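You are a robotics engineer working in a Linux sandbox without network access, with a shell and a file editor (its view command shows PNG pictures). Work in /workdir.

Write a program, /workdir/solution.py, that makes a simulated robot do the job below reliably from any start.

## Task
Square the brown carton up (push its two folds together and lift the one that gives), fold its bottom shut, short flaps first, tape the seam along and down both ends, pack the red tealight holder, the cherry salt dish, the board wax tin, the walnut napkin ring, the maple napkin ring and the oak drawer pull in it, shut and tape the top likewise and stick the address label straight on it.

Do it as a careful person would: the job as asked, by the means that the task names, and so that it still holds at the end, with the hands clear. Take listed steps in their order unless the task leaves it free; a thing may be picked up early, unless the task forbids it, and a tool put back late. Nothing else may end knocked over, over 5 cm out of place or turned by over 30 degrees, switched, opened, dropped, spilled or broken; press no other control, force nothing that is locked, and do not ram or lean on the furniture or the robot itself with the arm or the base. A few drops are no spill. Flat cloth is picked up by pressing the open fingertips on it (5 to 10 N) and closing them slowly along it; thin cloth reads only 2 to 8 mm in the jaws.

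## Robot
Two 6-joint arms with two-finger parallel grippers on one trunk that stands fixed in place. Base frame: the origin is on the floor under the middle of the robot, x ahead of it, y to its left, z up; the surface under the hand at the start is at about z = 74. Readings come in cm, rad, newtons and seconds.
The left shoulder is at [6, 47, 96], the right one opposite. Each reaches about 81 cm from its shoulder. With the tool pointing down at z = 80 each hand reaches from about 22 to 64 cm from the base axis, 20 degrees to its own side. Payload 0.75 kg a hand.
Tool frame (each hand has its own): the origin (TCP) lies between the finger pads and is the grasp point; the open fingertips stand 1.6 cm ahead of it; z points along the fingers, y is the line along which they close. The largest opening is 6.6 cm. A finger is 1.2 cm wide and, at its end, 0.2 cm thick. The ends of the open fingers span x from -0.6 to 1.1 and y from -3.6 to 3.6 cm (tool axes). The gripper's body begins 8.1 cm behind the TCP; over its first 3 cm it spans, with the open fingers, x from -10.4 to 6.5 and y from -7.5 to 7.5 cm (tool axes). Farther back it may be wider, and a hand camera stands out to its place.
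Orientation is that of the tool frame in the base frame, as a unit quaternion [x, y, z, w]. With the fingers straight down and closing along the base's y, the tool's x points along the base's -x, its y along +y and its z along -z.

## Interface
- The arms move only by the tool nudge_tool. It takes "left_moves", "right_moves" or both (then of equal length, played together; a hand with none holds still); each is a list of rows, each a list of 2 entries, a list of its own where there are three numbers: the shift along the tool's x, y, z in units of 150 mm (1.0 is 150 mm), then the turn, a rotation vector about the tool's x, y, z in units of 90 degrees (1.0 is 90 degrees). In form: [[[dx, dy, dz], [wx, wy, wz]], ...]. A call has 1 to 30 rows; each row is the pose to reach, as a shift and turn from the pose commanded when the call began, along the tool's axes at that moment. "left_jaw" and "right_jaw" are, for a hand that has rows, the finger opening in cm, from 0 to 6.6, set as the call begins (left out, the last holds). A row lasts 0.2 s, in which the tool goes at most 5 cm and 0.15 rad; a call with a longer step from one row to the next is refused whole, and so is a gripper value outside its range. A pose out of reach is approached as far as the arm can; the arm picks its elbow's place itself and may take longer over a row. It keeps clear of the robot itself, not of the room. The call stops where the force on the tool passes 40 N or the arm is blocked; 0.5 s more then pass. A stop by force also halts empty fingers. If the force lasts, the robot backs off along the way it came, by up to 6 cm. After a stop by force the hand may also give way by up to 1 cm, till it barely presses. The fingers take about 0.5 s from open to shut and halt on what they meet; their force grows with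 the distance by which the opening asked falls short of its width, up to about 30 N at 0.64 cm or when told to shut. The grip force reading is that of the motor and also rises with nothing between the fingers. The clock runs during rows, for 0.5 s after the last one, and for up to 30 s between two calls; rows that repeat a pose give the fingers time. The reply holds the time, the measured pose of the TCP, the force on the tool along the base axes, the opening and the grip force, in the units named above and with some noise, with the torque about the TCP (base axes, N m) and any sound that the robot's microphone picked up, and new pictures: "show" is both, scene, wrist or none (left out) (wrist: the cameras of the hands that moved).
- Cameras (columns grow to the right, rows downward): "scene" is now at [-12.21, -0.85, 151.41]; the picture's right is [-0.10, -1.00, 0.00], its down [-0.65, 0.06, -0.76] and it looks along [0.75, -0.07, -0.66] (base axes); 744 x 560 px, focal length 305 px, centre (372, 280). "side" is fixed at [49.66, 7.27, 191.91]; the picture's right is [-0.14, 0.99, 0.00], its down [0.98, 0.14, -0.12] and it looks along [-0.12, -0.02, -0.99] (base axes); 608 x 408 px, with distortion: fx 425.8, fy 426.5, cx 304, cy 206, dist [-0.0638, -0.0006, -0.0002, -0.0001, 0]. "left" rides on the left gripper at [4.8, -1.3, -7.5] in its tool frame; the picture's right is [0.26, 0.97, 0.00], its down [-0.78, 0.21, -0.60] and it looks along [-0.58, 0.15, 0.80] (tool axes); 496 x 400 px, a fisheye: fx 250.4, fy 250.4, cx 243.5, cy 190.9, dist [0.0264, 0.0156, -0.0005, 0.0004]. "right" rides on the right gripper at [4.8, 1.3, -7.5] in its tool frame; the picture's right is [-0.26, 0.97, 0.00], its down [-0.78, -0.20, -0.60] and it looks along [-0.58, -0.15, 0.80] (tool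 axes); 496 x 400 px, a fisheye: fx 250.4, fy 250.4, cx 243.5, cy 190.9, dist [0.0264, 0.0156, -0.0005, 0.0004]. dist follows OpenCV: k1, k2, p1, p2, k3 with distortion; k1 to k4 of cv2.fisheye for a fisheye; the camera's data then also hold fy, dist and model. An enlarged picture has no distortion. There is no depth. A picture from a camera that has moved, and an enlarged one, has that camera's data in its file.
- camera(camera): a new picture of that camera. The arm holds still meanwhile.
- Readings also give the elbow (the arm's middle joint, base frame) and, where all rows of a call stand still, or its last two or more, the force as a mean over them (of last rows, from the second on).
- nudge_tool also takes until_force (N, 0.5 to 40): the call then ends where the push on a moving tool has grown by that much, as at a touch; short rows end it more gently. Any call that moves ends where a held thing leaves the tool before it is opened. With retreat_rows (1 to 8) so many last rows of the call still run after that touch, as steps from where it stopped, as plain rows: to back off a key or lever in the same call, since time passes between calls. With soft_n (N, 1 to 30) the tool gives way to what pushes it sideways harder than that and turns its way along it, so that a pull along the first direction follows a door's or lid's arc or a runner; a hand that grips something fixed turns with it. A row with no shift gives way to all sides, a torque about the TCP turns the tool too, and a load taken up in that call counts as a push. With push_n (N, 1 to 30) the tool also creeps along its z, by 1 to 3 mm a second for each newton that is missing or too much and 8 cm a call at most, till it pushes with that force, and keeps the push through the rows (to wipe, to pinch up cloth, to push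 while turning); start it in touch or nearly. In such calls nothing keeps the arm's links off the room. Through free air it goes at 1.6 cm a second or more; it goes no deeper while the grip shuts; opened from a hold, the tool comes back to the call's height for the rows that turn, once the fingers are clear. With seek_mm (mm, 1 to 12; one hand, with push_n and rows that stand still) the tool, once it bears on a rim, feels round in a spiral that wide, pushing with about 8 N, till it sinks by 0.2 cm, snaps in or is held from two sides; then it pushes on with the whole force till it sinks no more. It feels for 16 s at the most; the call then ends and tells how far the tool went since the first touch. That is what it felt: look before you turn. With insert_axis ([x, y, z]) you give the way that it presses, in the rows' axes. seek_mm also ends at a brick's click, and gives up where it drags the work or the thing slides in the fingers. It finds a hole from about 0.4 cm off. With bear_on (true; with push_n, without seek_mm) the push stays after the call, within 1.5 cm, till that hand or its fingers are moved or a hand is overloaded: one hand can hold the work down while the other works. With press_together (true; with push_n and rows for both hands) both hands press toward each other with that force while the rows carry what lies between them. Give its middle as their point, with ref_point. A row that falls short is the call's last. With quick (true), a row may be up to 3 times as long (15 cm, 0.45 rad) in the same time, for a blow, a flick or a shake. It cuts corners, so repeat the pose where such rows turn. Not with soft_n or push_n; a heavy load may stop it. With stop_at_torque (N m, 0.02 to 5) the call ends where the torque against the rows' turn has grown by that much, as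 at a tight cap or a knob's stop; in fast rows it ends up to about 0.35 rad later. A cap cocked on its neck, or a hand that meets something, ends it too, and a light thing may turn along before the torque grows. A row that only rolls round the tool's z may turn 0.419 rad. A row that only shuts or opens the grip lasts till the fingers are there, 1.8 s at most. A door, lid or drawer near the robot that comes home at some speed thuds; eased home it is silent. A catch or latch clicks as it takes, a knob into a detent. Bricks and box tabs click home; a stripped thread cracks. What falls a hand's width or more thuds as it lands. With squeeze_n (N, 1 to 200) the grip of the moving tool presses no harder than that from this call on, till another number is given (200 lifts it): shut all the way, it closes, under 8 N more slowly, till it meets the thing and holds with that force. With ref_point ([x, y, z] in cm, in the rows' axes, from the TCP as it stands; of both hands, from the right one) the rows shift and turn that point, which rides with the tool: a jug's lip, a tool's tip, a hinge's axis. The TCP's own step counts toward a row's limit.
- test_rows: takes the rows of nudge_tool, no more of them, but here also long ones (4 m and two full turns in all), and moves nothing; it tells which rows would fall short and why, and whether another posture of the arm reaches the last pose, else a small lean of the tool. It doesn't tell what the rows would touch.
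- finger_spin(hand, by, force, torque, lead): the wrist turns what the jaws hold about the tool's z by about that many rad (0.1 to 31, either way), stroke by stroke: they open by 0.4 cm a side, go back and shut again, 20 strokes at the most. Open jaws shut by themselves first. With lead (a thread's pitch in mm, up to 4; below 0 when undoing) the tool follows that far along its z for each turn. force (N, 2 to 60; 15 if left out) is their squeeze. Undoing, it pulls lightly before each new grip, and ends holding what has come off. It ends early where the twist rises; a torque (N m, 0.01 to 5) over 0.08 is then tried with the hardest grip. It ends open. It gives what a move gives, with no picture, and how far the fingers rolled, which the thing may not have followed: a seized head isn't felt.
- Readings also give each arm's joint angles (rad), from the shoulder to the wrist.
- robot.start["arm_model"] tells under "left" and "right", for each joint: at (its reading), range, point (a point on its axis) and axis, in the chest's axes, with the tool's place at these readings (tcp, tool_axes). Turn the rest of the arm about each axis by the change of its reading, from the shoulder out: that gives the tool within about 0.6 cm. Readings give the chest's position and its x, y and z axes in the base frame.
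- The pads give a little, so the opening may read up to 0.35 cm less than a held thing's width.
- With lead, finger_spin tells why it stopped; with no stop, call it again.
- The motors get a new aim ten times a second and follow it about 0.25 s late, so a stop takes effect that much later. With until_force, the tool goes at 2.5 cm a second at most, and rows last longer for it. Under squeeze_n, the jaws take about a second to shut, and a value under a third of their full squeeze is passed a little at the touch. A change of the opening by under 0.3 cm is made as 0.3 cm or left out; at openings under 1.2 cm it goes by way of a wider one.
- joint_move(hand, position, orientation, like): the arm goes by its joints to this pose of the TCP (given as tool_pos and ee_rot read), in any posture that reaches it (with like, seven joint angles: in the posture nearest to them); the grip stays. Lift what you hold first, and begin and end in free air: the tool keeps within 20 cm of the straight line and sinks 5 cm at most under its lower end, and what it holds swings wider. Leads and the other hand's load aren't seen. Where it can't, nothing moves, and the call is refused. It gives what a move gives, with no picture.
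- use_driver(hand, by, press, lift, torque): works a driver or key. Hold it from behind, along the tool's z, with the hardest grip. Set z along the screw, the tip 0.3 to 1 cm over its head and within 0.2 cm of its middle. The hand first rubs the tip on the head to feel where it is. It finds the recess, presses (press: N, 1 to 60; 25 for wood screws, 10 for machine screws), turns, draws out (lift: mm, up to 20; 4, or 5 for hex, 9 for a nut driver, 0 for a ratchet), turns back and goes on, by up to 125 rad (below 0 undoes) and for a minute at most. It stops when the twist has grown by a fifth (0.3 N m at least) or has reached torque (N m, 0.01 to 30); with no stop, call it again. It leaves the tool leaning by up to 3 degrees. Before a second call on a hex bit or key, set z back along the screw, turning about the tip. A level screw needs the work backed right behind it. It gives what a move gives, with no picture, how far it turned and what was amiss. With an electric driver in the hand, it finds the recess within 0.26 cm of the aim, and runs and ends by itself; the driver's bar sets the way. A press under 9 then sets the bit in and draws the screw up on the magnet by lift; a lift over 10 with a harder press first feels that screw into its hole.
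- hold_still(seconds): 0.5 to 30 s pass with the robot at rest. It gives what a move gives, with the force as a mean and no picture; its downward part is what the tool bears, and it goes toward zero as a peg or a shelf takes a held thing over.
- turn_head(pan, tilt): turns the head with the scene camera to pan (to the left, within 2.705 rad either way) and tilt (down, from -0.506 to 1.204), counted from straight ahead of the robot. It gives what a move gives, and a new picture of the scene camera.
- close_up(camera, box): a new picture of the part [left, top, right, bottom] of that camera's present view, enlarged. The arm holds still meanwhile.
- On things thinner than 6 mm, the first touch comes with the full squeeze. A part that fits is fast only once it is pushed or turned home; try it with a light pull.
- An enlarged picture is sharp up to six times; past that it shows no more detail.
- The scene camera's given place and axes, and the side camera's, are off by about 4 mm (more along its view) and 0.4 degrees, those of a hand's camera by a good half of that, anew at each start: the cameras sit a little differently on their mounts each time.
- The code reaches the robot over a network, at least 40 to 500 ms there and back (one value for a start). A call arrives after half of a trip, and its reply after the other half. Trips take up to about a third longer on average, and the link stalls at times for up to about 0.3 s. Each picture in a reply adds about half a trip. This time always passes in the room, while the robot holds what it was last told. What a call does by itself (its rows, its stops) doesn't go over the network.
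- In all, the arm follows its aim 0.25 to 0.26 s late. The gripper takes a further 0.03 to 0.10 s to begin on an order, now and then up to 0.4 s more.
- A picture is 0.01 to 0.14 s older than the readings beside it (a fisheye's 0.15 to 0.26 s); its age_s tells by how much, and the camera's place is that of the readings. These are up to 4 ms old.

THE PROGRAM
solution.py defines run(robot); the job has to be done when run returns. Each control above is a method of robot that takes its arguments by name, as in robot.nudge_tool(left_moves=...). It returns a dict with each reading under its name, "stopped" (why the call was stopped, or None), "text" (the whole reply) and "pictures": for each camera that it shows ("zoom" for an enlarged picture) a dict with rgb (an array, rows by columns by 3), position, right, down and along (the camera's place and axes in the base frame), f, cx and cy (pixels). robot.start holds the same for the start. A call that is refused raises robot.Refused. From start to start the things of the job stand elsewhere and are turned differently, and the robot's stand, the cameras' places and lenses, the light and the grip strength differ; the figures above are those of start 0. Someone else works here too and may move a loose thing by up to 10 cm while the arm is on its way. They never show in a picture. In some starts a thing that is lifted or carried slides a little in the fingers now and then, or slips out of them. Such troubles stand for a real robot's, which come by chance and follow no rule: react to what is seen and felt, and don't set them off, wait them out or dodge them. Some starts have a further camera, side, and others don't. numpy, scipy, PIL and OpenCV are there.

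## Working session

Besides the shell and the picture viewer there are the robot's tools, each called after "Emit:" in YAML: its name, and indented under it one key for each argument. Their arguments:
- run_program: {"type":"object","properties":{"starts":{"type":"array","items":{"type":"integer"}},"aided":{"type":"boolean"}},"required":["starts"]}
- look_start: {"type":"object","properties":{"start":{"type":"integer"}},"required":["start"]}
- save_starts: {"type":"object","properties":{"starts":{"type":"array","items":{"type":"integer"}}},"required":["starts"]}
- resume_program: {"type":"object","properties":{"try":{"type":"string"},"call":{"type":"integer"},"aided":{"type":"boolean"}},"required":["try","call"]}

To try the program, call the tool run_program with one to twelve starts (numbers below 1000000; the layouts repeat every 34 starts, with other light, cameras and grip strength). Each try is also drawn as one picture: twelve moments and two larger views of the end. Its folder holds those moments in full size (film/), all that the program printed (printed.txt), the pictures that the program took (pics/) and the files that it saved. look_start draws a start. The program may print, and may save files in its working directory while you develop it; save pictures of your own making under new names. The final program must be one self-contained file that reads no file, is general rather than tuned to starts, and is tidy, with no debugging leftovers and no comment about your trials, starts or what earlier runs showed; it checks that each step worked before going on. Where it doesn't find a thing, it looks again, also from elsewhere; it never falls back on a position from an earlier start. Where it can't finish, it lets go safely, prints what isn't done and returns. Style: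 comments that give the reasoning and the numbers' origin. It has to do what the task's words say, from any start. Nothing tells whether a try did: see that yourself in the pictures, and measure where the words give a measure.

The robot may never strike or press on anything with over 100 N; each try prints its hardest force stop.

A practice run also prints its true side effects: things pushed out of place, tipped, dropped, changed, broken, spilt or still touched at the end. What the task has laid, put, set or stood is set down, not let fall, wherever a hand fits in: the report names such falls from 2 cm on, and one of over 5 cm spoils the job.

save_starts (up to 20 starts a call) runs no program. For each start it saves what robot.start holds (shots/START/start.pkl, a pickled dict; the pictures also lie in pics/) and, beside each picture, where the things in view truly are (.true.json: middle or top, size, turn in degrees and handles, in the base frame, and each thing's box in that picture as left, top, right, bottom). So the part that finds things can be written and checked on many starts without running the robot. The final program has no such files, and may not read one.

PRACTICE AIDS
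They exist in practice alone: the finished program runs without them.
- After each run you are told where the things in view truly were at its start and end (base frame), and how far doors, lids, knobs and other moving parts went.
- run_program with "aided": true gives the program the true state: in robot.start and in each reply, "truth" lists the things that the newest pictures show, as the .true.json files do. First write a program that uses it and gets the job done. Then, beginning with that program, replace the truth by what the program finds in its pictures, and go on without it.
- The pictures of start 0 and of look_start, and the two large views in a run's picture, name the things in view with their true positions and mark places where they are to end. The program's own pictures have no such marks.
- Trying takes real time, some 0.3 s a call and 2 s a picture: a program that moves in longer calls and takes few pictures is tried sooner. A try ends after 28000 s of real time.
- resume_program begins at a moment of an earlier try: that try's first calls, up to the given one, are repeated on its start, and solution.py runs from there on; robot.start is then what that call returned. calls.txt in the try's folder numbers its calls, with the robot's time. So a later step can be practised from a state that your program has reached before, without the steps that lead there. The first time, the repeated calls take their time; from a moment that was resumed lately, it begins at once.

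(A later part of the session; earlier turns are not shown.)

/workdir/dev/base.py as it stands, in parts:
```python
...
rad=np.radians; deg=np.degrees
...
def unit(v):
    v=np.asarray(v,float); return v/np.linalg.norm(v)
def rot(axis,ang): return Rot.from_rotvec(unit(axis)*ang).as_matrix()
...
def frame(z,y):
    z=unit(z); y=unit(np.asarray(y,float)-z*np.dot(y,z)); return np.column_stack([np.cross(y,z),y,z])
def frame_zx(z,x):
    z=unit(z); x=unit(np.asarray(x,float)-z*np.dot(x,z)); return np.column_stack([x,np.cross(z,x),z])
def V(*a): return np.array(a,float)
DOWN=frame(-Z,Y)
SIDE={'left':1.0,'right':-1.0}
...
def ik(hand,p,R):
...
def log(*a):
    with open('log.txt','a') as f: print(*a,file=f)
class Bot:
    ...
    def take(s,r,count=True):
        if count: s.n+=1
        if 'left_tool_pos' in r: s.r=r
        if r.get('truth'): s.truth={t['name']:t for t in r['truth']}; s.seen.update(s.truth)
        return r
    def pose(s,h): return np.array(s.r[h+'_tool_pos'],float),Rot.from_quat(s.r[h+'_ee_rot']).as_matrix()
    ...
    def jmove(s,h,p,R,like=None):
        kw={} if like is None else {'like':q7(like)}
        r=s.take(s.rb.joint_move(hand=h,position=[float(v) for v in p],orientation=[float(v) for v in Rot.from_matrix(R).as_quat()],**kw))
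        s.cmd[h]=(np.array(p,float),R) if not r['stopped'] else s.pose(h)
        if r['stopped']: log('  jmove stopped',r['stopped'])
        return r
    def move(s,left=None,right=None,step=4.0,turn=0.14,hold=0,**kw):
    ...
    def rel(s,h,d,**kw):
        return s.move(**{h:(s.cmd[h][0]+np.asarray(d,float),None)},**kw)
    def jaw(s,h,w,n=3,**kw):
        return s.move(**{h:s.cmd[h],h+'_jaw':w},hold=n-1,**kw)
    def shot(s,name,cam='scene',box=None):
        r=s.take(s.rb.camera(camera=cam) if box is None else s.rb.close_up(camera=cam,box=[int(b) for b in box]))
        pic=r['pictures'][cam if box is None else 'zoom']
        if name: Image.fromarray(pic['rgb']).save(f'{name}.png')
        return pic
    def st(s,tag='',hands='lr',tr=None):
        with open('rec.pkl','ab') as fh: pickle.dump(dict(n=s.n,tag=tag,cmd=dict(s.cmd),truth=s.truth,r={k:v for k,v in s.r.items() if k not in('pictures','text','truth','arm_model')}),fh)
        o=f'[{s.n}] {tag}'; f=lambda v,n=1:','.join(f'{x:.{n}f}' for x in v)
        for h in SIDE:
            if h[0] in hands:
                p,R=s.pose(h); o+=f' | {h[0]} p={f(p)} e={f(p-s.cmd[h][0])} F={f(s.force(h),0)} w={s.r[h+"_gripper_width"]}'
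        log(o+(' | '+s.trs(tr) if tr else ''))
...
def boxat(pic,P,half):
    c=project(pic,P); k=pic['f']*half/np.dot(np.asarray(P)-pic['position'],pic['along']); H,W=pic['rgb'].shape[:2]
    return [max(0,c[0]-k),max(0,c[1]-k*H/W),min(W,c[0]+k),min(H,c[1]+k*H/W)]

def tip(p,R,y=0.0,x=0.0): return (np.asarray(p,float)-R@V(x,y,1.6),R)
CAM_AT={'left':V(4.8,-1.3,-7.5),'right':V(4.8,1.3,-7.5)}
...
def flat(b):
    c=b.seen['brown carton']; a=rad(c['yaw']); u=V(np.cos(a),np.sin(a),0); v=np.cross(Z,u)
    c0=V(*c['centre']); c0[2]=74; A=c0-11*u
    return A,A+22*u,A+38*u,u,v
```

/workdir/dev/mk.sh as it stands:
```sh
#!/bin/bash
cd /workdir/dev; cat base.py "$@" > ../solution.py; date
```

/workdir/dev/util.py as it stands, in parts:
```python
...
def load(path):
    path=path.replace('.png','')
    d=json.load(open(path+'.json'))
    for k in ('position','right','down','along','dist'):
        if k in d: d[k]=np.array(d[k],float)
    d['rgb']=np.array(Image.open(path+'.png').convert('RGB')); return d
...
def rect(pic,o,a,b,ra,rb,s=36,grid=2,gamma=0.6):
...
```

View /tmp/m.png

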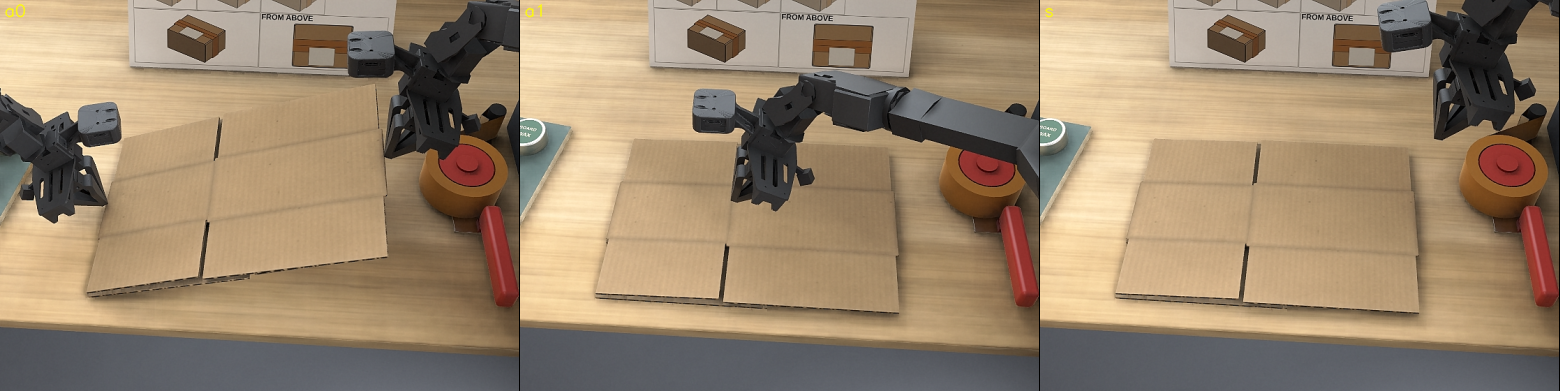

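```bash
cd /workdir/dev && cat > e2.py <<'EOF'
def square(b):
    lw=lambda: b.seen['brown carton left wall']['now']
    for hc in (0.2,0.0,0.35,0.1):
        A,B,C,u,v=flat(b)
        def RLf(t): return frame_zx(-Z*np.cos(t)+u*np.sin(t),-u)
        def RRf(t): return frame_zx(-Z*np.cos(t)-u*np.sin(t),u)
        RL=RLf(rad(31)); RR=RRf(rad(38))
        b.move(left=[tip(A-2*u+6*Z,RL),tip(A-2*u+2*Z,RL)],right=[tip(C+2*u+6*Z,RR),tip(C+2*u+2*Z,RR)],left_jaw=0,right_jaw=0); b.st()
        z0={}
        for h in SIDE:
            b.rel(h,-4*Z,until_force=8); b.st('down',h[0]); z0[h]=b.pose(h)[0][2]
        pl=tip(A-2*u,RL)[0]; pr=tip(C+2*u,RR)[0]; pl[2]=z0['left']+0.05; pr[2]=z0['right']+hc
        b.move(left=(pl,None),right=(pr,None))
        b.move(left=(pl+2.4*u,None),right=(pr-2.4*u,None),step=0.5); b.st('touch',tr='lw')
        cl=b.pose('left')[0]+RL@V(-0.5,0,1.6); cr=b.pose('right')[0]+RR@V(-0.5,0,1.6)
        dl=3.3*u-0.1*Z-1.2*v; dr=-3.9*u+0.7*Z-2.0*v
        b.move(left=tip(cl+dl,RL,x=-0.5),right=tip(cr+dr,RR,x=-0.5),step=0.5); b.st('  sq',tr='lw')
        dr=dr+2.3*Z-0.6*u
        b.move(right=tip(cr+dr+2.0*Z,RR,x=-0.5),step=0.5); b.st('  up',tr='lw')
        if lw()>4: break
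        b.move(left=(pl+1*u+0.3*Z,None),right=(pr-1*u+0.5*Z,None),step=1)
    Bh=cr-16*u-0.56*Z
    def arc(th): return Bh+16*(u*np.cos(rad(th))+Z*np.sin(rad(th)))
    for ths in [(10,15,20,30),(40,50,60,68)]:
        L=[];Rr=[]
        for th in ths:
            s=np.interp(th,[7,20,40,70],[1,0.7,0.55,0.4]); sh=np.interp(th,[30,68],[0,12])*u
            L.append(tip(cl+dl*s+sh+np.interp(th,[20,30],[0,0.2])*Z,RL,x=-0.5))
            Rr.append(tip(arc(th)+sh+dr*s*V(1,1,0)+Z*dr[2]*s*np.interp(th,[20,70],[1,0.3]),RRf(rad(np.interp(th,[30,70],[38,20]))),x=-0.5))
        b.move(left=L,right=Rr,step=1); b.st(f'  arc {th}',tr='lw')
    Bh=Bh+12*u
    off=b.cmd['right'][0]+b.cmd['right'][1]@V(-0.5,0,1.6)-arc(th)
    b.move(right=tip(arc(72)+off*V(1,1,0),RRf(rad(15)),x=-0.5),step=1,hold=1); b.st('  push',tr='lw')
    b.move(left=[(b.cmd['left'][0]-4*u+1*Z,None),(b.cmd['left'][0]-24*u+14*Z,DOWN)],step=2); b.st('  left away',tr='lw')
    b.shot('a0','scene',b.box)
    for ths in [(80,90),(100,110),(120,130),(140,150)]:
        b.move(right=[tip(arc(th)+off*V(1,1,0)*0.6-np.interp(th,[80,120],[0.2,0.8])*Z,RRf(rad(np.interp(th,[90,130],[15,30]))),x=-0.5) for th in ths],step=1); b.st(f'  arc {ths[-1]}',tr='lw')
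    b.shot('a1','scene',b.box)
    for ths in [(140,130,120,110),(100,90),(80,70)]:
        b.move(right=[tip(arc(th)+2.5*Z,RRf(rad(np.interp(th,[90,130],[15,30]))),x=-0.5) for th in ths],step=1); b.st(f'  back {ths[-1]}',tr='lw')
    return u,v
def run(robot):
    b=Bot(robot)
    A,B,C,u,v=flat(b)
    b.box=boxat(robot.start['pictures']['scene'],B+8*Z+6*u,32)
    square(b)
    b.rel('right',3*u+5*Z,step=0.5); b.st('rel',tr='lw')
    b.take(b.rb.hold_still(seconds=20)); b.st('rel',tr='lw')
    b.shot('s','scene',b.box)
EOF
./mk.sh e2.py
```

```text
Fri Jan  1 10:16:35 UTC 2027
```

Emit:
run_program:
  starts: [27]
  aided: true

```text
start 27: the program ran to its end; ended at 66 s after 23 calls; force stops 0; side effects: none; picture: runs/020_start27/film.png
truly, at the start (base frame, cm): brown carton middle [37.0, 18.4, 74.2], turned -89.0 degrees; red tealight holder middle [51.9, 47.2, 76.9], turned -100.0 degrees; brown carton inside top [32.6, 18.3, 82.3], turned -89.0 degrees; cherry salt dish middle [33.2, 41.6, 76.7], turned -100.0 degrees; board wax tin middle [50.4, 38.6, 76.3], turned -100.0 degrees; walnut napkin ring middle [34.8, 50.3, 76.7], turned -100.0 degrees; maple napkin ring middle [41.8, 40.1, 76.7], turned -100.0 degrees; oak drawer pull middle [43.4, 48.7, 76.9], turned -100.0 degrees; address label middle [49.7, -41.0, 81.5], turned -90.0 degrees; brown carton back bottom flap middle [28.3, 2.2, 75.1], turned to 0.0 degrees (shut 90.0, open 0.0); brown carton back wall middle [37.4, 2.4, 75.1], turned to 178.0 degrees (shut 90.0, open 0.0); brown carton back top flap middle [46.5, 2.6, 75.1], turned to 0.0 degrees (shut 90.0, open 0.0); brown carton front bottom flap middle [27.9, 18.2, 74.2], turned to 0.0 degrees (shut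 90.0, open 0.0); brown carton left bottom flap middle [28.2, 21.2, 74.8], turned to 0.0 degrees (shut 90.0, open 0.0); brown carton left wall middle [37.0, 21.4, 74.8], turned to 2.0 degrees (shut 90.0, open 0.0); brown carton front top flap middle [46.2, 18.6, 74.2], turned to 0.0 degrees (shut 90.0, open 0.0)
truly, at the end (base frame, cm): brown carton middle [37.4, 12.5, 74.2], turned -90.0 degrees; red tealight holder middle [51.9, 47.2, 76.9], turned -100.0 degrees; brown carton inside top [32.9, 12.5, 82.3], turned -90.0 degrees; cherry salt dish middle [33.2, 41.6, 76.7], turned -100.0 degrees; board wax tin middle [50.4, 38.6, 76.3], turned -100.0 degrees; walnut napkin ring middle [34.8, 50.3, 76.7], turned -100.0 degrees; maple napkin ring middle [41.8, 40.1, 76.7], turned -100.0 degrees; oak drawer pull middle [43.4, 48.7, 76.9], turned -100.0 degrees; address label middle [49.7, -41.0, 81.5], turned -90.0 degrees; order board middle [42.6, 44.4, 74.6], turned -100.0 degrees; brown carton back wall middle [37.4, -2.6, 79.6], turned to 161.5 degrees (shut 90.0, open 0.0); brown carton right wall middle [37.3, -6.1, 76.7], turned to 18.5 degrees (shut 90.0, open 0.0); brown carton back top flap middle [46.5, -2.6, 79.6], turned to 0.0 degrees (shut 90.0, open 0.0); brown carton back bottom flap middle [28.2, -2.6, 79.6], turned to 0.0 degrees (shut 90.0, open 0.0); brown carton right top flap middle [46.1, -6.1, 76.7], turned to -0.0 degrees (shut 90.0, open 0.0); brown carton right bottom flap middle [28.6, -6.1, 76.7], turned to -0.0 degrees (shut 90.0, open 0.0)
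truly, parts that move: brown carton back bottom flap turns from 90 (shut) to 0 (open) degrees: 0 at the start, 0 to 0 on the way, 0 at the end; brown carton back wall turns from 90 (shut) to 0 (open) degrees: 178 at the start, 108.5 to 178 on the way, 161.5 at the end; brown carton back top flap turns from 90 (shut) to 0 (open) degrees: 0 at the start, 0 to 0 on the way, 0 at the end; brown carton front bottom flap turns from 90 (shut) to 0 (open) degrees: 0 at the start, 0 to 0.1 on the way, 0.1 at the end; brown carton left bottom flap turns from 90 (shut) to 0 (open) degrees: 0 at the start, 0 to 0 on the way, 0 at the end; brown carton left wall turns from 90 (shut) to 0 (open) degrees: 2 at the start, 2 to 71.5 on the way, 18.5 at the end; brown carton front top flap turns from 90 (shut) to 0 (open) degrees: 0 at the start, 0 to 0.2 on the way, 0.2 at the end; brown carton left top flap turns from 90 (shut) to 0 (open) degrees: 0 at the start, 0 to 0 on the way, -0 at the end
```

```bash
cd /workdir && dev/L; python3 dev/util.py 3 520 'a*.png' s.png
```

```text
runs/020_start27
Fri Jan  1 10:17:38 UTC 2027
[1]  | l p=36.6,32.5,77.5 e=-0.2,0.3,0.1 F=-2,1,1 w=0.0 | r p=37.5,-11.2,77.9 e=-0.1,0.4,0.6 F=1,-0,1 w=0.0
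  stopped: row 1 (left hand): TOUCH
[2] down | l p=36.7,32.4,75.5 e=0.0,0.0,0.0 F=-2,1,6 w=0.0
  stopped: row 1 (right hand): TOUCH
[3] down | r p=37.3,-11.3,75.2 e=0.0,0.0,0.0 F=-2,-2,5 w=0.0
[5] touch | l p=36.5,31.5,75.5 e=-0.3,1.6,-0.1 F=-14,16,19 w=0.0 | r p=37.5,-9.2,75.5 e=0.1,-0.0,0.2 F=-2,-3,1 w=0.0 | C [37.0, 19.2, 74.2] yaw -88 tilt 0 lw=2
[6]   sq | l p=37.0,30.5,75.6 e=1.6,2.4,0.2 F=0,16,12 w=0.0 | r p=39.1,-9.2,75.5 e=3.6,-3.8,-0.7 F=-1,-22,5 w=0.0 | C [37.1, 19.0, 74.2] yaw -89 tilt 0 lw=2
[7]   up | l p=37.0,30.6,75.6 e=1.6,2.4,0.2 F=-1,20,12 w=0.0 | r p=38.6,-8.6,78.5 e=3.1,-3.9,-2.1 F=0,-18,-0 w=0.0 | C [37.2, 19.0, 74.2] yaw -89 tilt 0 lw=12
[8]   arc 30 | l p=36.8,30.8,75.6 e=1.0,1.4,-0.0 F=2,9,4 w=0.0 | r p=38.4,-6.6,83.3 e=2.2,-2.3,-1.2 F=-0,-11,2 w=0.0 | C [37.1, 19.0, 74.2] yaw -89 tilt 0 lw=30
[9]   arc 68 | l p=37.6,20.0,75.9 e=1.4,1.9,0.2 F=-3,13,11 w=0.0 | r p=37.6,-10.0,90.0 e=0.9,-1.0,-0.5 F=-1,-5,3 w=0.0 | C [37.6, 8.2, 74.2] yaw -90 tilt 0 lw=63
[10]   push | l p=37.0,19.3,75.7 e=0.8,1.2,0.0 F=-1,7,5 w=0.0 | r p=37.5,-8.5,91.0 e=0.8,-0.7,0.4 F=-3,-7,4 w=0.0 | C [37.4, 7.2, 74.2] yaw -90 tilt 0 lw=72
[11]   left away | l p=35.4,42.0,89.1 e=-0.5,-0.1,-0.6 F=1,1,-3 w=0.0 | r p=36.8,-7.9,90.7 e=0.1,-0.1,0.1 F=-3,-4,-1 w=0.0 | C [37.4, 12.5, 74.2] yaw -90 tilt 0 lw=19
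[13]   arc 90 | l p=35.4,42.1,89.2 e=-0.4,-0.0,-0.5 F=-1,0,-2 w=0.0 | r p=36.9,-3.7,91.1 e=-0.1,-0.0,0.0 F=-4,-5,-1 w=0.0 | C [37.4, 12.5, 74.2] yaw -90 tilt 0 lw=19
[14]   arc 110 | l p=35.5,42.1,89.2 e=-0.4,-0.0,-0.5 F=1,-1,-2 w=0.0 | r p=36.9,1.3,89.6 e=0.0,-0.3,-0.1 F=-2,-4,0 w=0.0 | C [37.4, 12.5, 74.2] yaw -90 tilt 0 lw=19
[15]   arc 130 | l p=35.5,42.1,89.3 e=-0.3,0.0,-0.4 F=2,0,-1 w=0.0 | r p=36.9,6.1,86.5 e=0.1,-0.2,-0.0 F=-3,-5,0 w=0.0 | C [37.4, 12.5, 74.2] yaw -90 tilt 0 lw=19
[16]   arc 150 | l p=35.5,42.1,89.3 e=-0.3,0.0,-0.4 F=0,-0,-2 w=0.0 | r p=36.9,9.7,82.2 e=0.1,-0.2,-0.1 F=-5,-7,1 w=0.0 | C [37.4, 12.5, 74.2] yaw -90 tilt 0 lw=19
[18]   back 110 | l p=35.6,42.1,89.4 e=-0.3,0.0,-0.3 F=1,-0,-2 w=0.0 | r p=37.4,0.8,91.7 e=0.0,0.3,-1.2 F=3,5,-1 w=0.0 | C [37.4, 12.5, 74.2] yaw -90 tilt 0 lw=18
[19]   back 90 | l p=35.6,42.1,89.4 e=-0.2,0.0,-0.3 F=0,-1,-1 w=0.0 | r p=37.6,-4.5,93.0 e=0.2,0.2,-0.9 F=4,5,-0 w=0.0 | C [37.4, 12.5, 74.2] yaw -90 tilt 0 lw=18
[20]   back 70 | l p=35.6,42.1,89.4 e=-0.2,0.0,-0.3 F=0,-0,-1 w=0.0 | r p=37.7,-10.1,92.2 e=0.1,0.2,-0.8 F=5,5,0 w=0.0 | C [37.4, 12.5, 74.2] yaw -90 tilt 0 lw=18
[21] rel | l p=35.6,42.1,89.4 e=-0.2,0.0,-0.3 F=0,0,-0 w=0.0 | r p=37.6,-13.0,97.1 e=0.0,0.2,-0.9 F=2,2,-1 w=0.0 | C [37.4, 12.5, 74.2] yaw -90 tilt 0 lw=18
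[22] rel | l p=35.7,42.1,89.5 e=-0.2,0.0,-0.1 F=1,0,-0 w=0.0 | r p=37.6,-13.1,97.5 e=0.0,0.1,-0.5 F=1,2,-1 w=0.0 | C [37.4, 12.5, 74.2] yaw -90 tilt 0 lw=18
3
```

View /tmp/m.png

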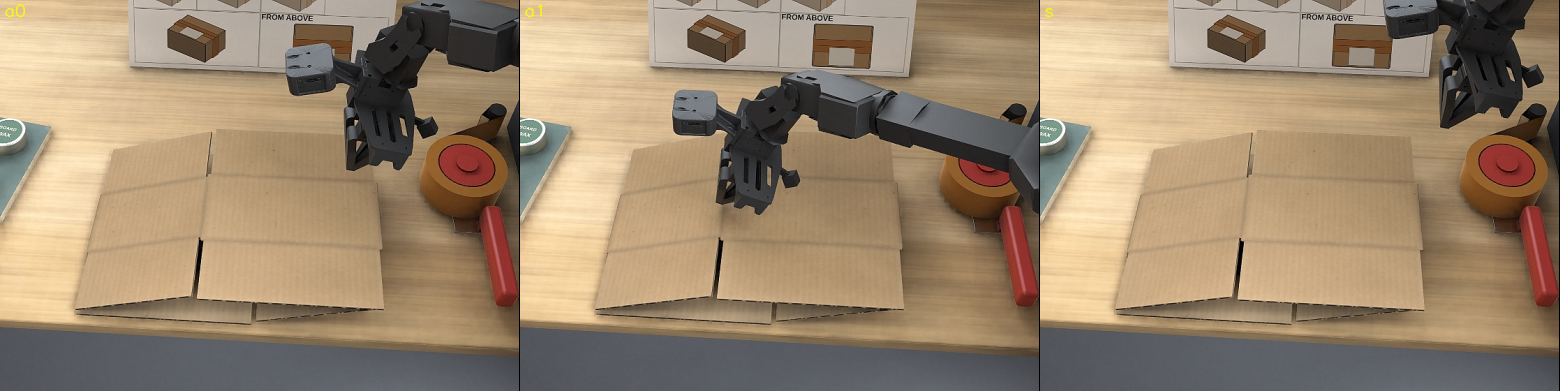

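```bash
cd /workdir
ls runs/003_start0 runs/004_start0 runs/005_start0 | head -80; python3 - <<'EOF'
import json,glob
for f in glob.glob('/workdir/shots/*/pics/*.true.json')[:400]:
    d=json.load(open(f))
    for t in d.get('things',[]):
        if 'gun' in t['name'] or 'tape' in t['name']: print(f[15:],t); break
    else: continue
    break
print(d.keys())
EOF
```

```text
runs/003_start0:
calls.txt
card.png
carton.png
film
film.png
gun.png
gun_side.png
pics
printed.txt
solution.py

runs/004_start0:
calls.txt
film
film.png
g_hand_shut.png
g_scene_shut.png
g_side_open.png
g_side_shut.png
g_top_open.png
g_top_shut.png
pics
printed.txt
solution.py
tip.png

runs/005_start0:
calls.txt
film
film.png
log.txt
pics
printed.txt
s0.png
s1.png
s2_020.png
s2_060.png
s2_090.png
s2_110.png
s3.png
solution.py
8/pics/000_side.true.json {'name': 'red tape gun', 'centre': [48.1, -23.5, 76.9], 'size': [30.7, 12.5, 5.8], 'yaw': 2.0, 'tilt': 0, 'foot_top_z': [74.0, 79.8], 'handles': [[38.8, -25.6, 76.9]], 'box': [253, 274, 340, 313]}
dict_keys(['time_s', 'things'])
```

```bash
cd /workdir && python3 dev/util.py 3 620 runs/003_start0/card.png runs/003_start0/gun.png runs/003_start0/gun_side.png
```

```text
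3
```

View /tmp/m.png

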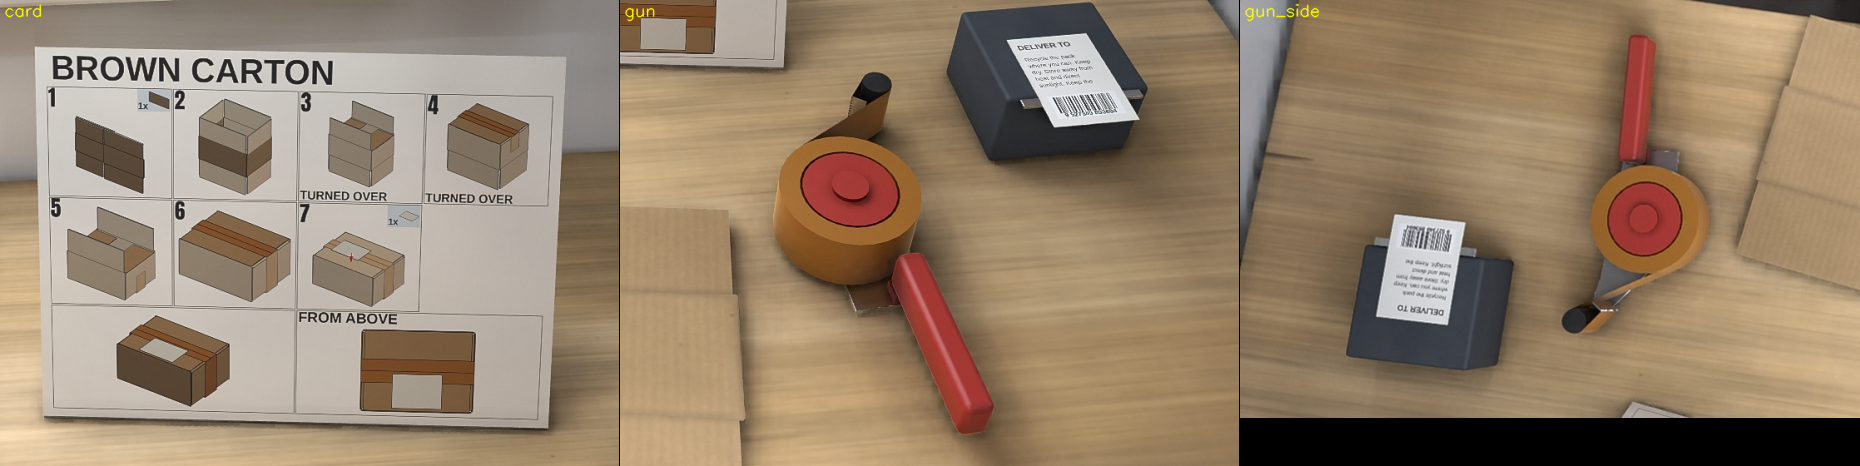

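```bash
cd /workdir/dev && cat > e3.py <<'EOF'
def look(b,h,P,d,dist,name,half,x=None):
    # hand camera at dist from P along -d
    d=unit(d)
    al=V(-0.58,0.15*SIDE[h],0.80)
    best=None
    for a in np.arange(0,360,10):
        R=frame(d,rot(d,rad(a))@unit(np.cross(d,V(0.3,0.2,1.1))))@frame(al,Y).T
        p=P-d*dist-R@CAM_AT[h]
        for q in ik(h,p,R):
            pts=np.array([p+R@V(*c) for c in [(0,3.5,1.6),(0,-3.5,1.6),(-11.5,0,-8.3),(-11.5,0,-12.5),(0,7.6,-8),(0,-7.6,-8),(6.3,0,-8),(0,0,-20)]])
            if pts[:,2].min()<83: continue
            c=np.abs(q-b.q(h)).sum()
            if best is None or c<best[0]: best=(c,p,R,q)
    if best is None: log('no look',name); return
    b.jmove(h,best[1],best[2],best[3])
    pic=b.shot(None,h); 
    b.shot(name,h,boxat(pic,P,half))
def run(robot):
    b=Bot(robot)
    G=V(43,-27,76.9); H=G+V(12,-2.5,0)
    look(b,'right',H+2*Z,(0.05,0,-1),17,'g0',7)
    look(b,'right',H,(0.2,0.8,-0.7),20,'g1',7)
    look(b,'right',G,(0.05,0,-1),30,'g2',19)
    look(b,'right',G-8*X,(0.0,0.8,-0.6),22,'g3',10)
    b.jmove('right',V(30,-55,105),DOWN)
    look(b,'left',H,(0.25,-1,-0.4),32,'g4',7)
    look(b,'left',G,(0.1,-1,-0.4),32,'g5',19)
    log(b.seen['red tape gun'])
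EOF
./mk.sh e3.py
```

```text
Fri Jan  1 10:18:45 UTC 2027
```

Emit:
run_program:
  starts: [27]
  aided: true

```text
start 27: the program ran to its end; ended at 9 s after 10 calls; force stops 0; side effects: none; picture: runs/021_start27/film.png
truly, at the start (base frame, cm): brown carton middle [37.0, 18.4, 74.2], turned -89.0 degrees; red tealight holder middle [51.9, 47.2, 76.9], turned -100.0 degrees; brown carton inside top [32.6, 18.3, 82.3], turned -89.0 degrees; cherry salt dish middle [33.2, 41.6, 76.7], turned -100.0 degrees; board wax tin middle [50.4, 38.6, 76.3], turned -100.0 degrees; walnut napkin ring middle [34.8, 50.3, 76.7], turned -100.0 degrees; maple napkin ring middle [41.8, 40.1, 76.7], turned -100.0 degrees; oak drawer pull middle [43.4, 48.7, 76.9], turned -100.0 degrees; address label middle [49.7, -41.0, 81.5], turned -90.0 degrees; brown carton back bottom flap middle [28.3, 2.2, 75.1], turned to 0.0 degrees (shut 90.0, open 0.0); brown carton back wall middle [37.4, 2.4, 75.1], turned to 178.0 degrees (shut 90.0, open 0.0); brown carton back top flap middle [46.5, 2.6, 75.1], turned to 0.0 degrees (shut 90.0, open 0.0); brown carton front bottom flap middle [27.9, 18.2, 74.2], turned to 0.0 degrees (shut 90.0, open 0.0); brown carton left bottom flap middle [28.2, 21.2, 74.8], turned to 0.0 degrees (shut 90.0, open 0.0); brown carton left wall middle [37.0, 21.4, 74.8], turned to 2.0 degrees (shut 90.0, open 0.0); brown carton front top flap middle [46.2, 18.6, 74.2], turned to 0.0 degrees (shut 90.0, open 0.0)
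truly, at the end (base frame, cm): red tealight holder middle [51.9, 47.2, 76.9], turned -100.0 degrees; brown carton inside top [32.6, 18.3, 82.3], turned -89.0 degrees; cherry salt dish middle [33.2, 41.6, 76.7], turned -100.0 degrees; board wax tin middle [50.4, 38.6, 76.3], turned -100.0 degrees; walnut napkin ring middle [34.8, 50.3, 76.7], turned -100.0 degrees; maple napkin ring middle [41.8, 40.1, 76.7], turned -100.0 degrees; oak drawer pull middle [43.4, 48.7, 76.9], turned -100.0 degrees; address label middle [49.7, -41.0, 81.5], turned -90.0 degrees; brown carton right wall middle [37.5, -0.6, 74.5], turned to 2.0 degrees (shut 90.0, open 0.0); brown carton right top flap middle [46.2, -0.4, 74.5], turned to -0.0 degrees (shut 90.0, open 0.0); brown carton back wall middle [37.4, 2.4, 75.1], turned to 178.0 degrees (shut 90.0, open 0.0); brown carton back top flap middle [46.5, 2.6, 75.1], turned to 0.0 degrees (shut 90.0, open 0.0); brown carton right bottom flap middle [28.7, -0.8, 74.5], turned to -0.0 degrees (shut 90.0, open 0.0); brown carton back bottom flap middle [28.3, 2.2, 75.1], turned to 0.0 degrees (shut 90.0, open 0.0); red tape gun middle [43.0, -27.0, 76.9], turned 0.0 degrees; brown carton front top flap middle [46.2, 18.6, 74.2], turned to 0.0 degrees (shut 90.0, open 0.0)
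truly, parts that move: brown carton back bottom flap turns from 90 (shut) to 0 (open) degrees: 0 at the start, 0 to 0 on the way, 0 at the end; brown carton back wall turns from 90 (shut) to 0 (open) degrees: 178 at the start, 178 to 178 on the way, 178 at the end; brown carton back top flap turns from 90 (shut) to 0 (open) degrees: 0 at the start, 0 to 0 on the way, 0 at the end; brown carton front bottom flap turns from 90 (shut) to 0 (open) degrees: 0 at the start, 0 to 0 on the way, 0 at the end; brown carton left bottom flap turns from 90 (shut) to 0 (open) degrees: 0 at the start, 0 to 0 on the way, 0 at the end; brown carton left wall turns from 90 (shut) to 0 (open) degrees: 2 at the start, 2 to 2 on the way, 2 at the end; brown carton front top flap turns from 90 (shut) to 0 (open) degrees: 0 at the start, 0 to 0 on the way, 0 at the end; brown carton right top flap turns from 90 (shut) to 0 (open) degrees: -0 at the start, -0 to -0 on the way, -0 at the end
```

```bash
cd /workdir && dev/L; python3 dev/util.py 3 660 'g*.png'
```

```text
runs/021_start27
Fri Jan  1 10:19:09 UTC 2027
no look g1
no look g3
no look g4
{'name': 'red tape gun', 'centre': [43.0, -27.0, 76.9], 'size': [30.7, 12.5, 5.8], 'yaw': 0.0, 'tilt': 0, 'foot_top_z': [74.0, 79.8], 'handles': [[33.6, -28.7, 76.9]]}
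3
```

View /tmp/m.png

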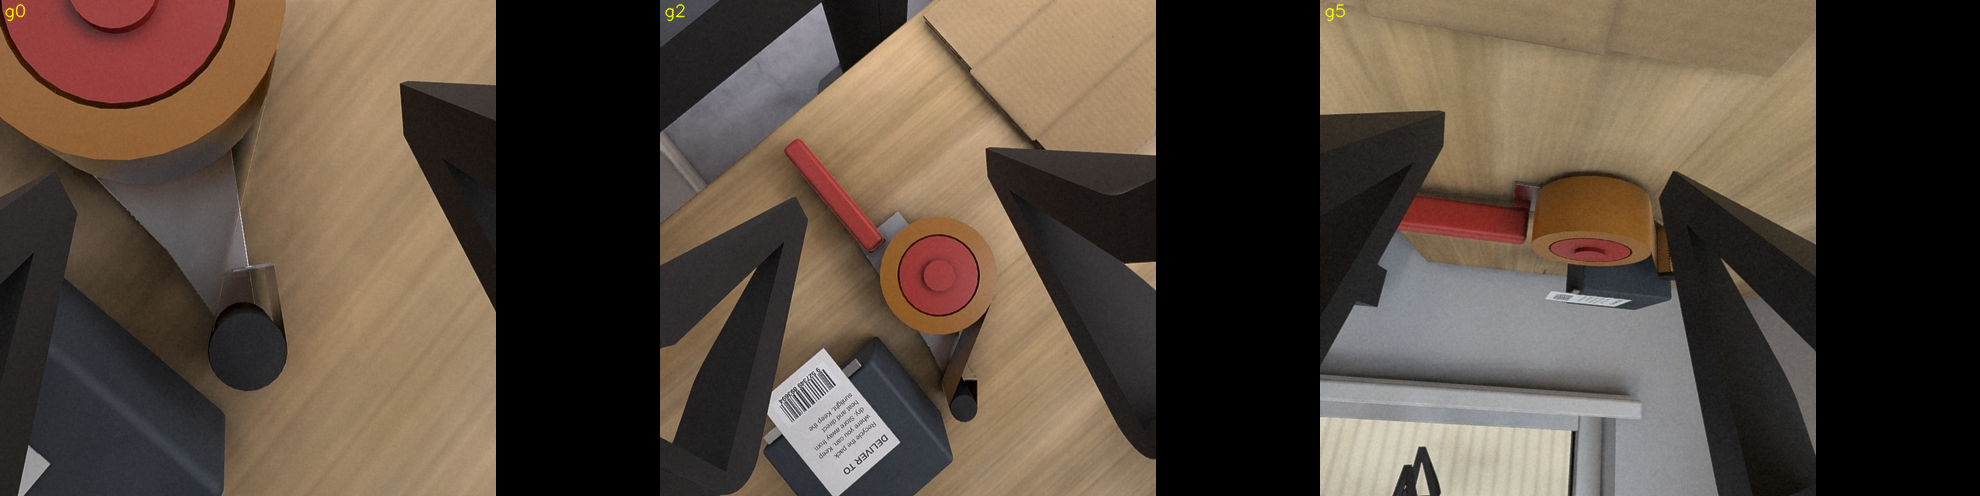

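```bash
cd /workdir && ls runs/021_start27/pics | grep zoom; cat > /tmp/a.py <<'EOF'
import sys; sys.path.insert(0,'/workdir/dev')
from util import *
zs=sorted(glob.glob('/workdir/runs/021_start27/pics/*zoom.png'))
a=load(zs[0]); b=load(zs[1])
print(a['rgb'].shape,a['position'],b['position'])
i1=rect(b,V(43,-27,79.8),X,-Y,(-18,18),(-9,10),s=40,grid=2)
i2=cv2.resize(a['rgb'][200:,100:420],None,fx=2.5,fy=2.5,interpolation=cv2.INTER_CUBIC)
h=max(i1.shape[0],i2.shape[0]); o=np.zeros((h,i1.shape[1]+i2.shape[1],3),np.uint8); o[:i1.shape[0],:i1.shape[1]]=i1; o[:i2.shape[0],i1.shape[1]:]=i2
Image.fromarray(o).save('/tmp/m.png')
EOF
python3 /tmp/a.py
```

```text
003_zoom.json
003_zoom.png
006_zoom.json
006_zoom.png
011_zoom.json
011_zoom.png
(496, 496, 3) [ 54.18 -29.61  95.39] [ 41.74 -26.93 105.69]
```

View /tmp/m.png

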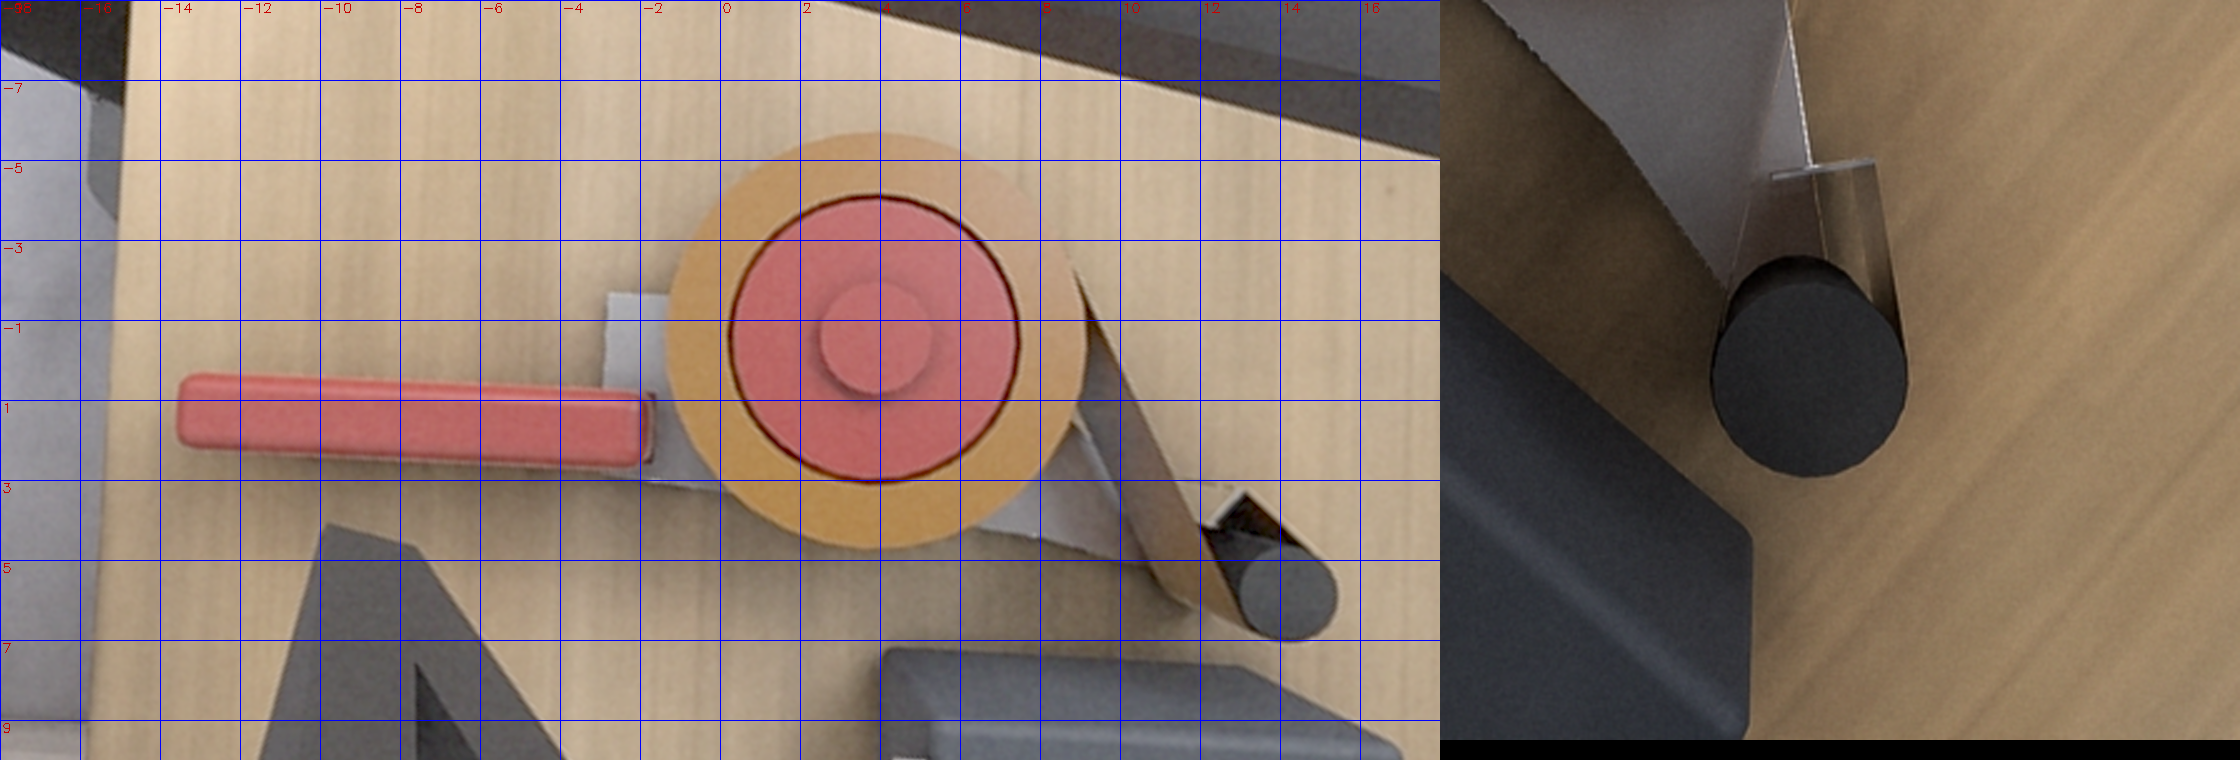

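```bash
cd /workdir/dev && python3 - <<'EOF'
s=open('e3.py').read()
s=s[:s.index('def run')]
s+='''def gun(b): 
    g=b.seen['red tape gun']; return f"gun {g['centre']} yaw {g['yaw']} tilt {g['tilt']} h {g.get('handles')}"
def run(robot):
    b=Bot(robot)
    G=V(43,-27,76.9); H=V(33.6,-28.7,76.9)+3.3*X
    b.move(right=[(H+14*Z,DOWN)],right_jaw=5); b.shot(None); b.st(gun(b),'r')
    b.move(right=[(H-0.6*Z,DOWN)],step=2); b.st(gun(b),'r')
    b.shot('g0','right')
    b.jaw('right',0,n=6); b.st(gun(b),'r'); log(b.r['right_grasp_force'])
    b.shot('g1','right'); b.shot(None)
    b.rel('right',3*Z,step=1,hold=3); b.st(gun(b),'r')
    b.rel('right',12*Z,step=2,hold=3); b.st(gun(b),'r'); log(b.r['right_moment'])
    sc=b.shot(None); b.shot('g2','scene',boxat(sc,G+10*Z,25))
    R=rot(X,rad(90))@DOWN
    b.move(right=[(V(32,-15,100),R)],step=2); b.st(gun(b),'r'); log(b.r['right_moment'])
    b.shot('g3','scene',boxat(sc,V(42,-15,100),25))
    P=V(32+19,-15,97)
    b.jmove('left',V(45,8,103),frame_zx(V(0.2,-1,-0.45),-Z))
    pic=b.shot('g4','left'); b.shot('g5','left',boxat(pic,P,7))
    b.shot('g6','right')
'''
open('e3.py','w').write(s)
EOF
./mk.sh e3.py
```

```text
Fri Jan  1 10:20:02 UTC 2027
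```

Emit:
run_program:
  starts: [27]
  aided: true

```text
start 27: the program ran to its end; ended at 21 s after 17 calls; force stops 0; side effects: order gun is still touched; picture: runs/022_start27/film.png
truly, at the start (base frame, cm): brown carton middle [37.0, 18.4, 74.2], turned -89.0 degrees; red tealight holder middle [51.9, 47.2, 76.9], turned -100.0 degrees; brown carton inside top [32.6, 18.3, 82.3], turned -89.0 degrees; cherry salt dish middle [33.2, 41.6, 76.7], turned -100.0 degrees; board wax tin middle [50.4, 38.6, 76.3], turned -100.0 degrees; walnut napkin ring middle [34.8, 50.3, 76.7], turned -100.0 degrees; maple napkin ring middle [41.8, 40.1, 76.7], turned -100.0 degrees; oak drawer pull middle [43.4, 48.7, 76.9], turned -100.0 degrees; address label middle [49.7, -41.0, 81.5], turned -90.0 degrees; brown carton back bottom flap middle [28.3, 2.2, 75.1], turned to 0.0 degrees (shut 90.0, open 0.0); brown carton back wall middle [37.4, 2.4, 75.1], turned to 178.0 degrees (shut 90.0, open 0.0); brown carton back top flap middle [46.5, 2.6, 75.1], turned to 0.0 degrees (shut 90.0, open 0.0); brown carton front bottom flap middle [27.9, 18.2, 74.2], turned to 0.0 degrees (shut 90.0, open 0.0); brown carton left bottom flap middle [28.2, 21.2, 74.8], turned to 0.0 degrees (shut 90.0, open 0.0); brown carton left wall middle [37.0, 21.4, 74.8], turned to 2.0 degrees (shut 90.0, open 0.0); brown carton front top flap middle [46.2, 18.6, 74.2], turned to 0.0 degrees (shut 90.0, open 0.0)
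truly, at the end (base frame, cm): red tealight holder middle [51.9, 47.2, 76.9], turned -100.0 degrees; brown carton inside top [32.6, 18.3, 82.3], turned -89.0 degrees; cherry salt dish middle [33.2, 41.6, 76.7], turned -100.0 degrees; board wax tin middle [50.4, 38.6, 76.3], turned -100.0 degrees; walnut napkin ring middle [34.8, 50.3, 76.7], turned -100.0 degrees; maple napkin ring middle [41.8, 40.1, 76.7], turned -100.0 degrees; oak drawer pull middle [43.4, 48.7, 76.9], turned -100.0 degrees; address label middle [49.7, -41.0, 81.5], turned -90.0 degrees; red tape gun middle [38.2, -10.9, 103.3], turned 45.0 degrees; brown carton back top flap middle [46.5, 2.6, 75.1], turned to 0.0 degrees (shut 90.0, open 0.0); brown carton back wall middle [37.4, 2.4, 75.1], turned to 178.0 degrees (shut 90.0, open 0.0); brown carton front top flap middle [46.2, 18.6, 74.2], turned to 0.0 degrees (shut 90.0, open 0.0); brown carton left top flap middle [45.7, 21.6, 74.8], turned to 0.0 degrees (shut 90.0, open 0.0); brown carton right wall middle [37.5, -0.6, 74.5], turned to 2.0 degrees (shut 90.0, open 0.0); brown carton back bottom flap middle [28.3, 2.2, 75.1], turned to 0.0 degrees (shut 90.0, open 0.0); brown carton left wall middle [37.0, 21.4, 74.8], turned to 2.0 degrees (shut 90.0, open 0.0)
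truly, parts that move: brown carton back bottom flap turns from 90 (shut) to 0 (open) degrees: 0 at the start, 0 to 0 on the way, 0 at the end; brown carton back wall turns from 90 (shut) to 0 (open) degrees: 178 at the start, 178 to 178 on the way, 178 at the end; brown carton back top flap turns from 90 (shut) to 0 (open) degrees: 0 at the start, 0 to 0 on the way, 0 at the end; brown carton front bottom flap turns from 90 (shut) to 0 (open) degrees: 0 at the start, 0 to 0 on the way, 0 at the end; brown carton left bottom flap turns from 90 (shut) to 0 (open) degrees: 0 at the start, 0 to 0 on the way, 0 at the end; brown carton left wall turns from 90 (shut) to 0 (open) degrees: 2 at the start, 2 to 2 on the way, 2 at the end; brown carton front top flap turns from 90 (shut) to 0 (open) degrees: 0 at the start, 0 to 0 on the way, 0 at the end; brown carton right wall turns from 90 (shut) to 0 (open) degrees: 2 at the start, 2 to 2 on the way, 2 at the end
```

```bash
cd /workdir && dev/L; python3 dev/util.py 4 500 'g*.png'
```

```text
runs/022_start27
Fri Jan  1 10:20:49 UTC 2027
[2] gun [43.0, -27.0, 76.9] yaw 0.0 tilt 0 h [[33.6, -28.7, 76.9]] | r p=36.9,-28.6,90.5 e=-0.0,0.1,-0.4 F=3,2,-0 w=5.0
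[3] gun [43.0, -27.0, 76.9] yaw 0.0 tilt 0 h [[33.6, -28.7, 76.9]] | r p=37.0,-28.3,76.7 e=0.1,0.4,0.4 F=1,1,2 w=5.0
[5] gun [42.9, -27.1, 76.9] yaw 1.0 tilt 0 h [[33.6, -28.9, 76.9]] | r p=37.0,-28.2,76.6 e=0.1,0.5,0.3 F=2,1,9 w=2.17
28.4
[8] gun [42.4, -27.4, 78.1] yaw 1.0 tilt 5 h [[33.1, -29.3, 79.0]] | r p=36.4,-28.5,78.5 e=-0.5,0.2,-0.9 F=3,3,-7 w=2.17
[9] gun [41.4, -27.7, 85.8] yaw 1.0 tilt 42 h [[34.5, -29.5, 92.1]] | r p=36.3,-28.9,90.1 e=-0.6,-0.2,-1.2 F=1,0,-7 w=2.17
[-0.05, 0.09, 0.02]
[12] gun [38.1, -10.9, 103.4] yaw 45.0 tilt 92 h [[31.6, -17.4, 101.4]] | r p=31.9,-15.1,100.0 e=-0.1,-0.1,0.0 F=1,-0,-2 w=2.17
[-0.4, 0.29, -0.02]
7
```

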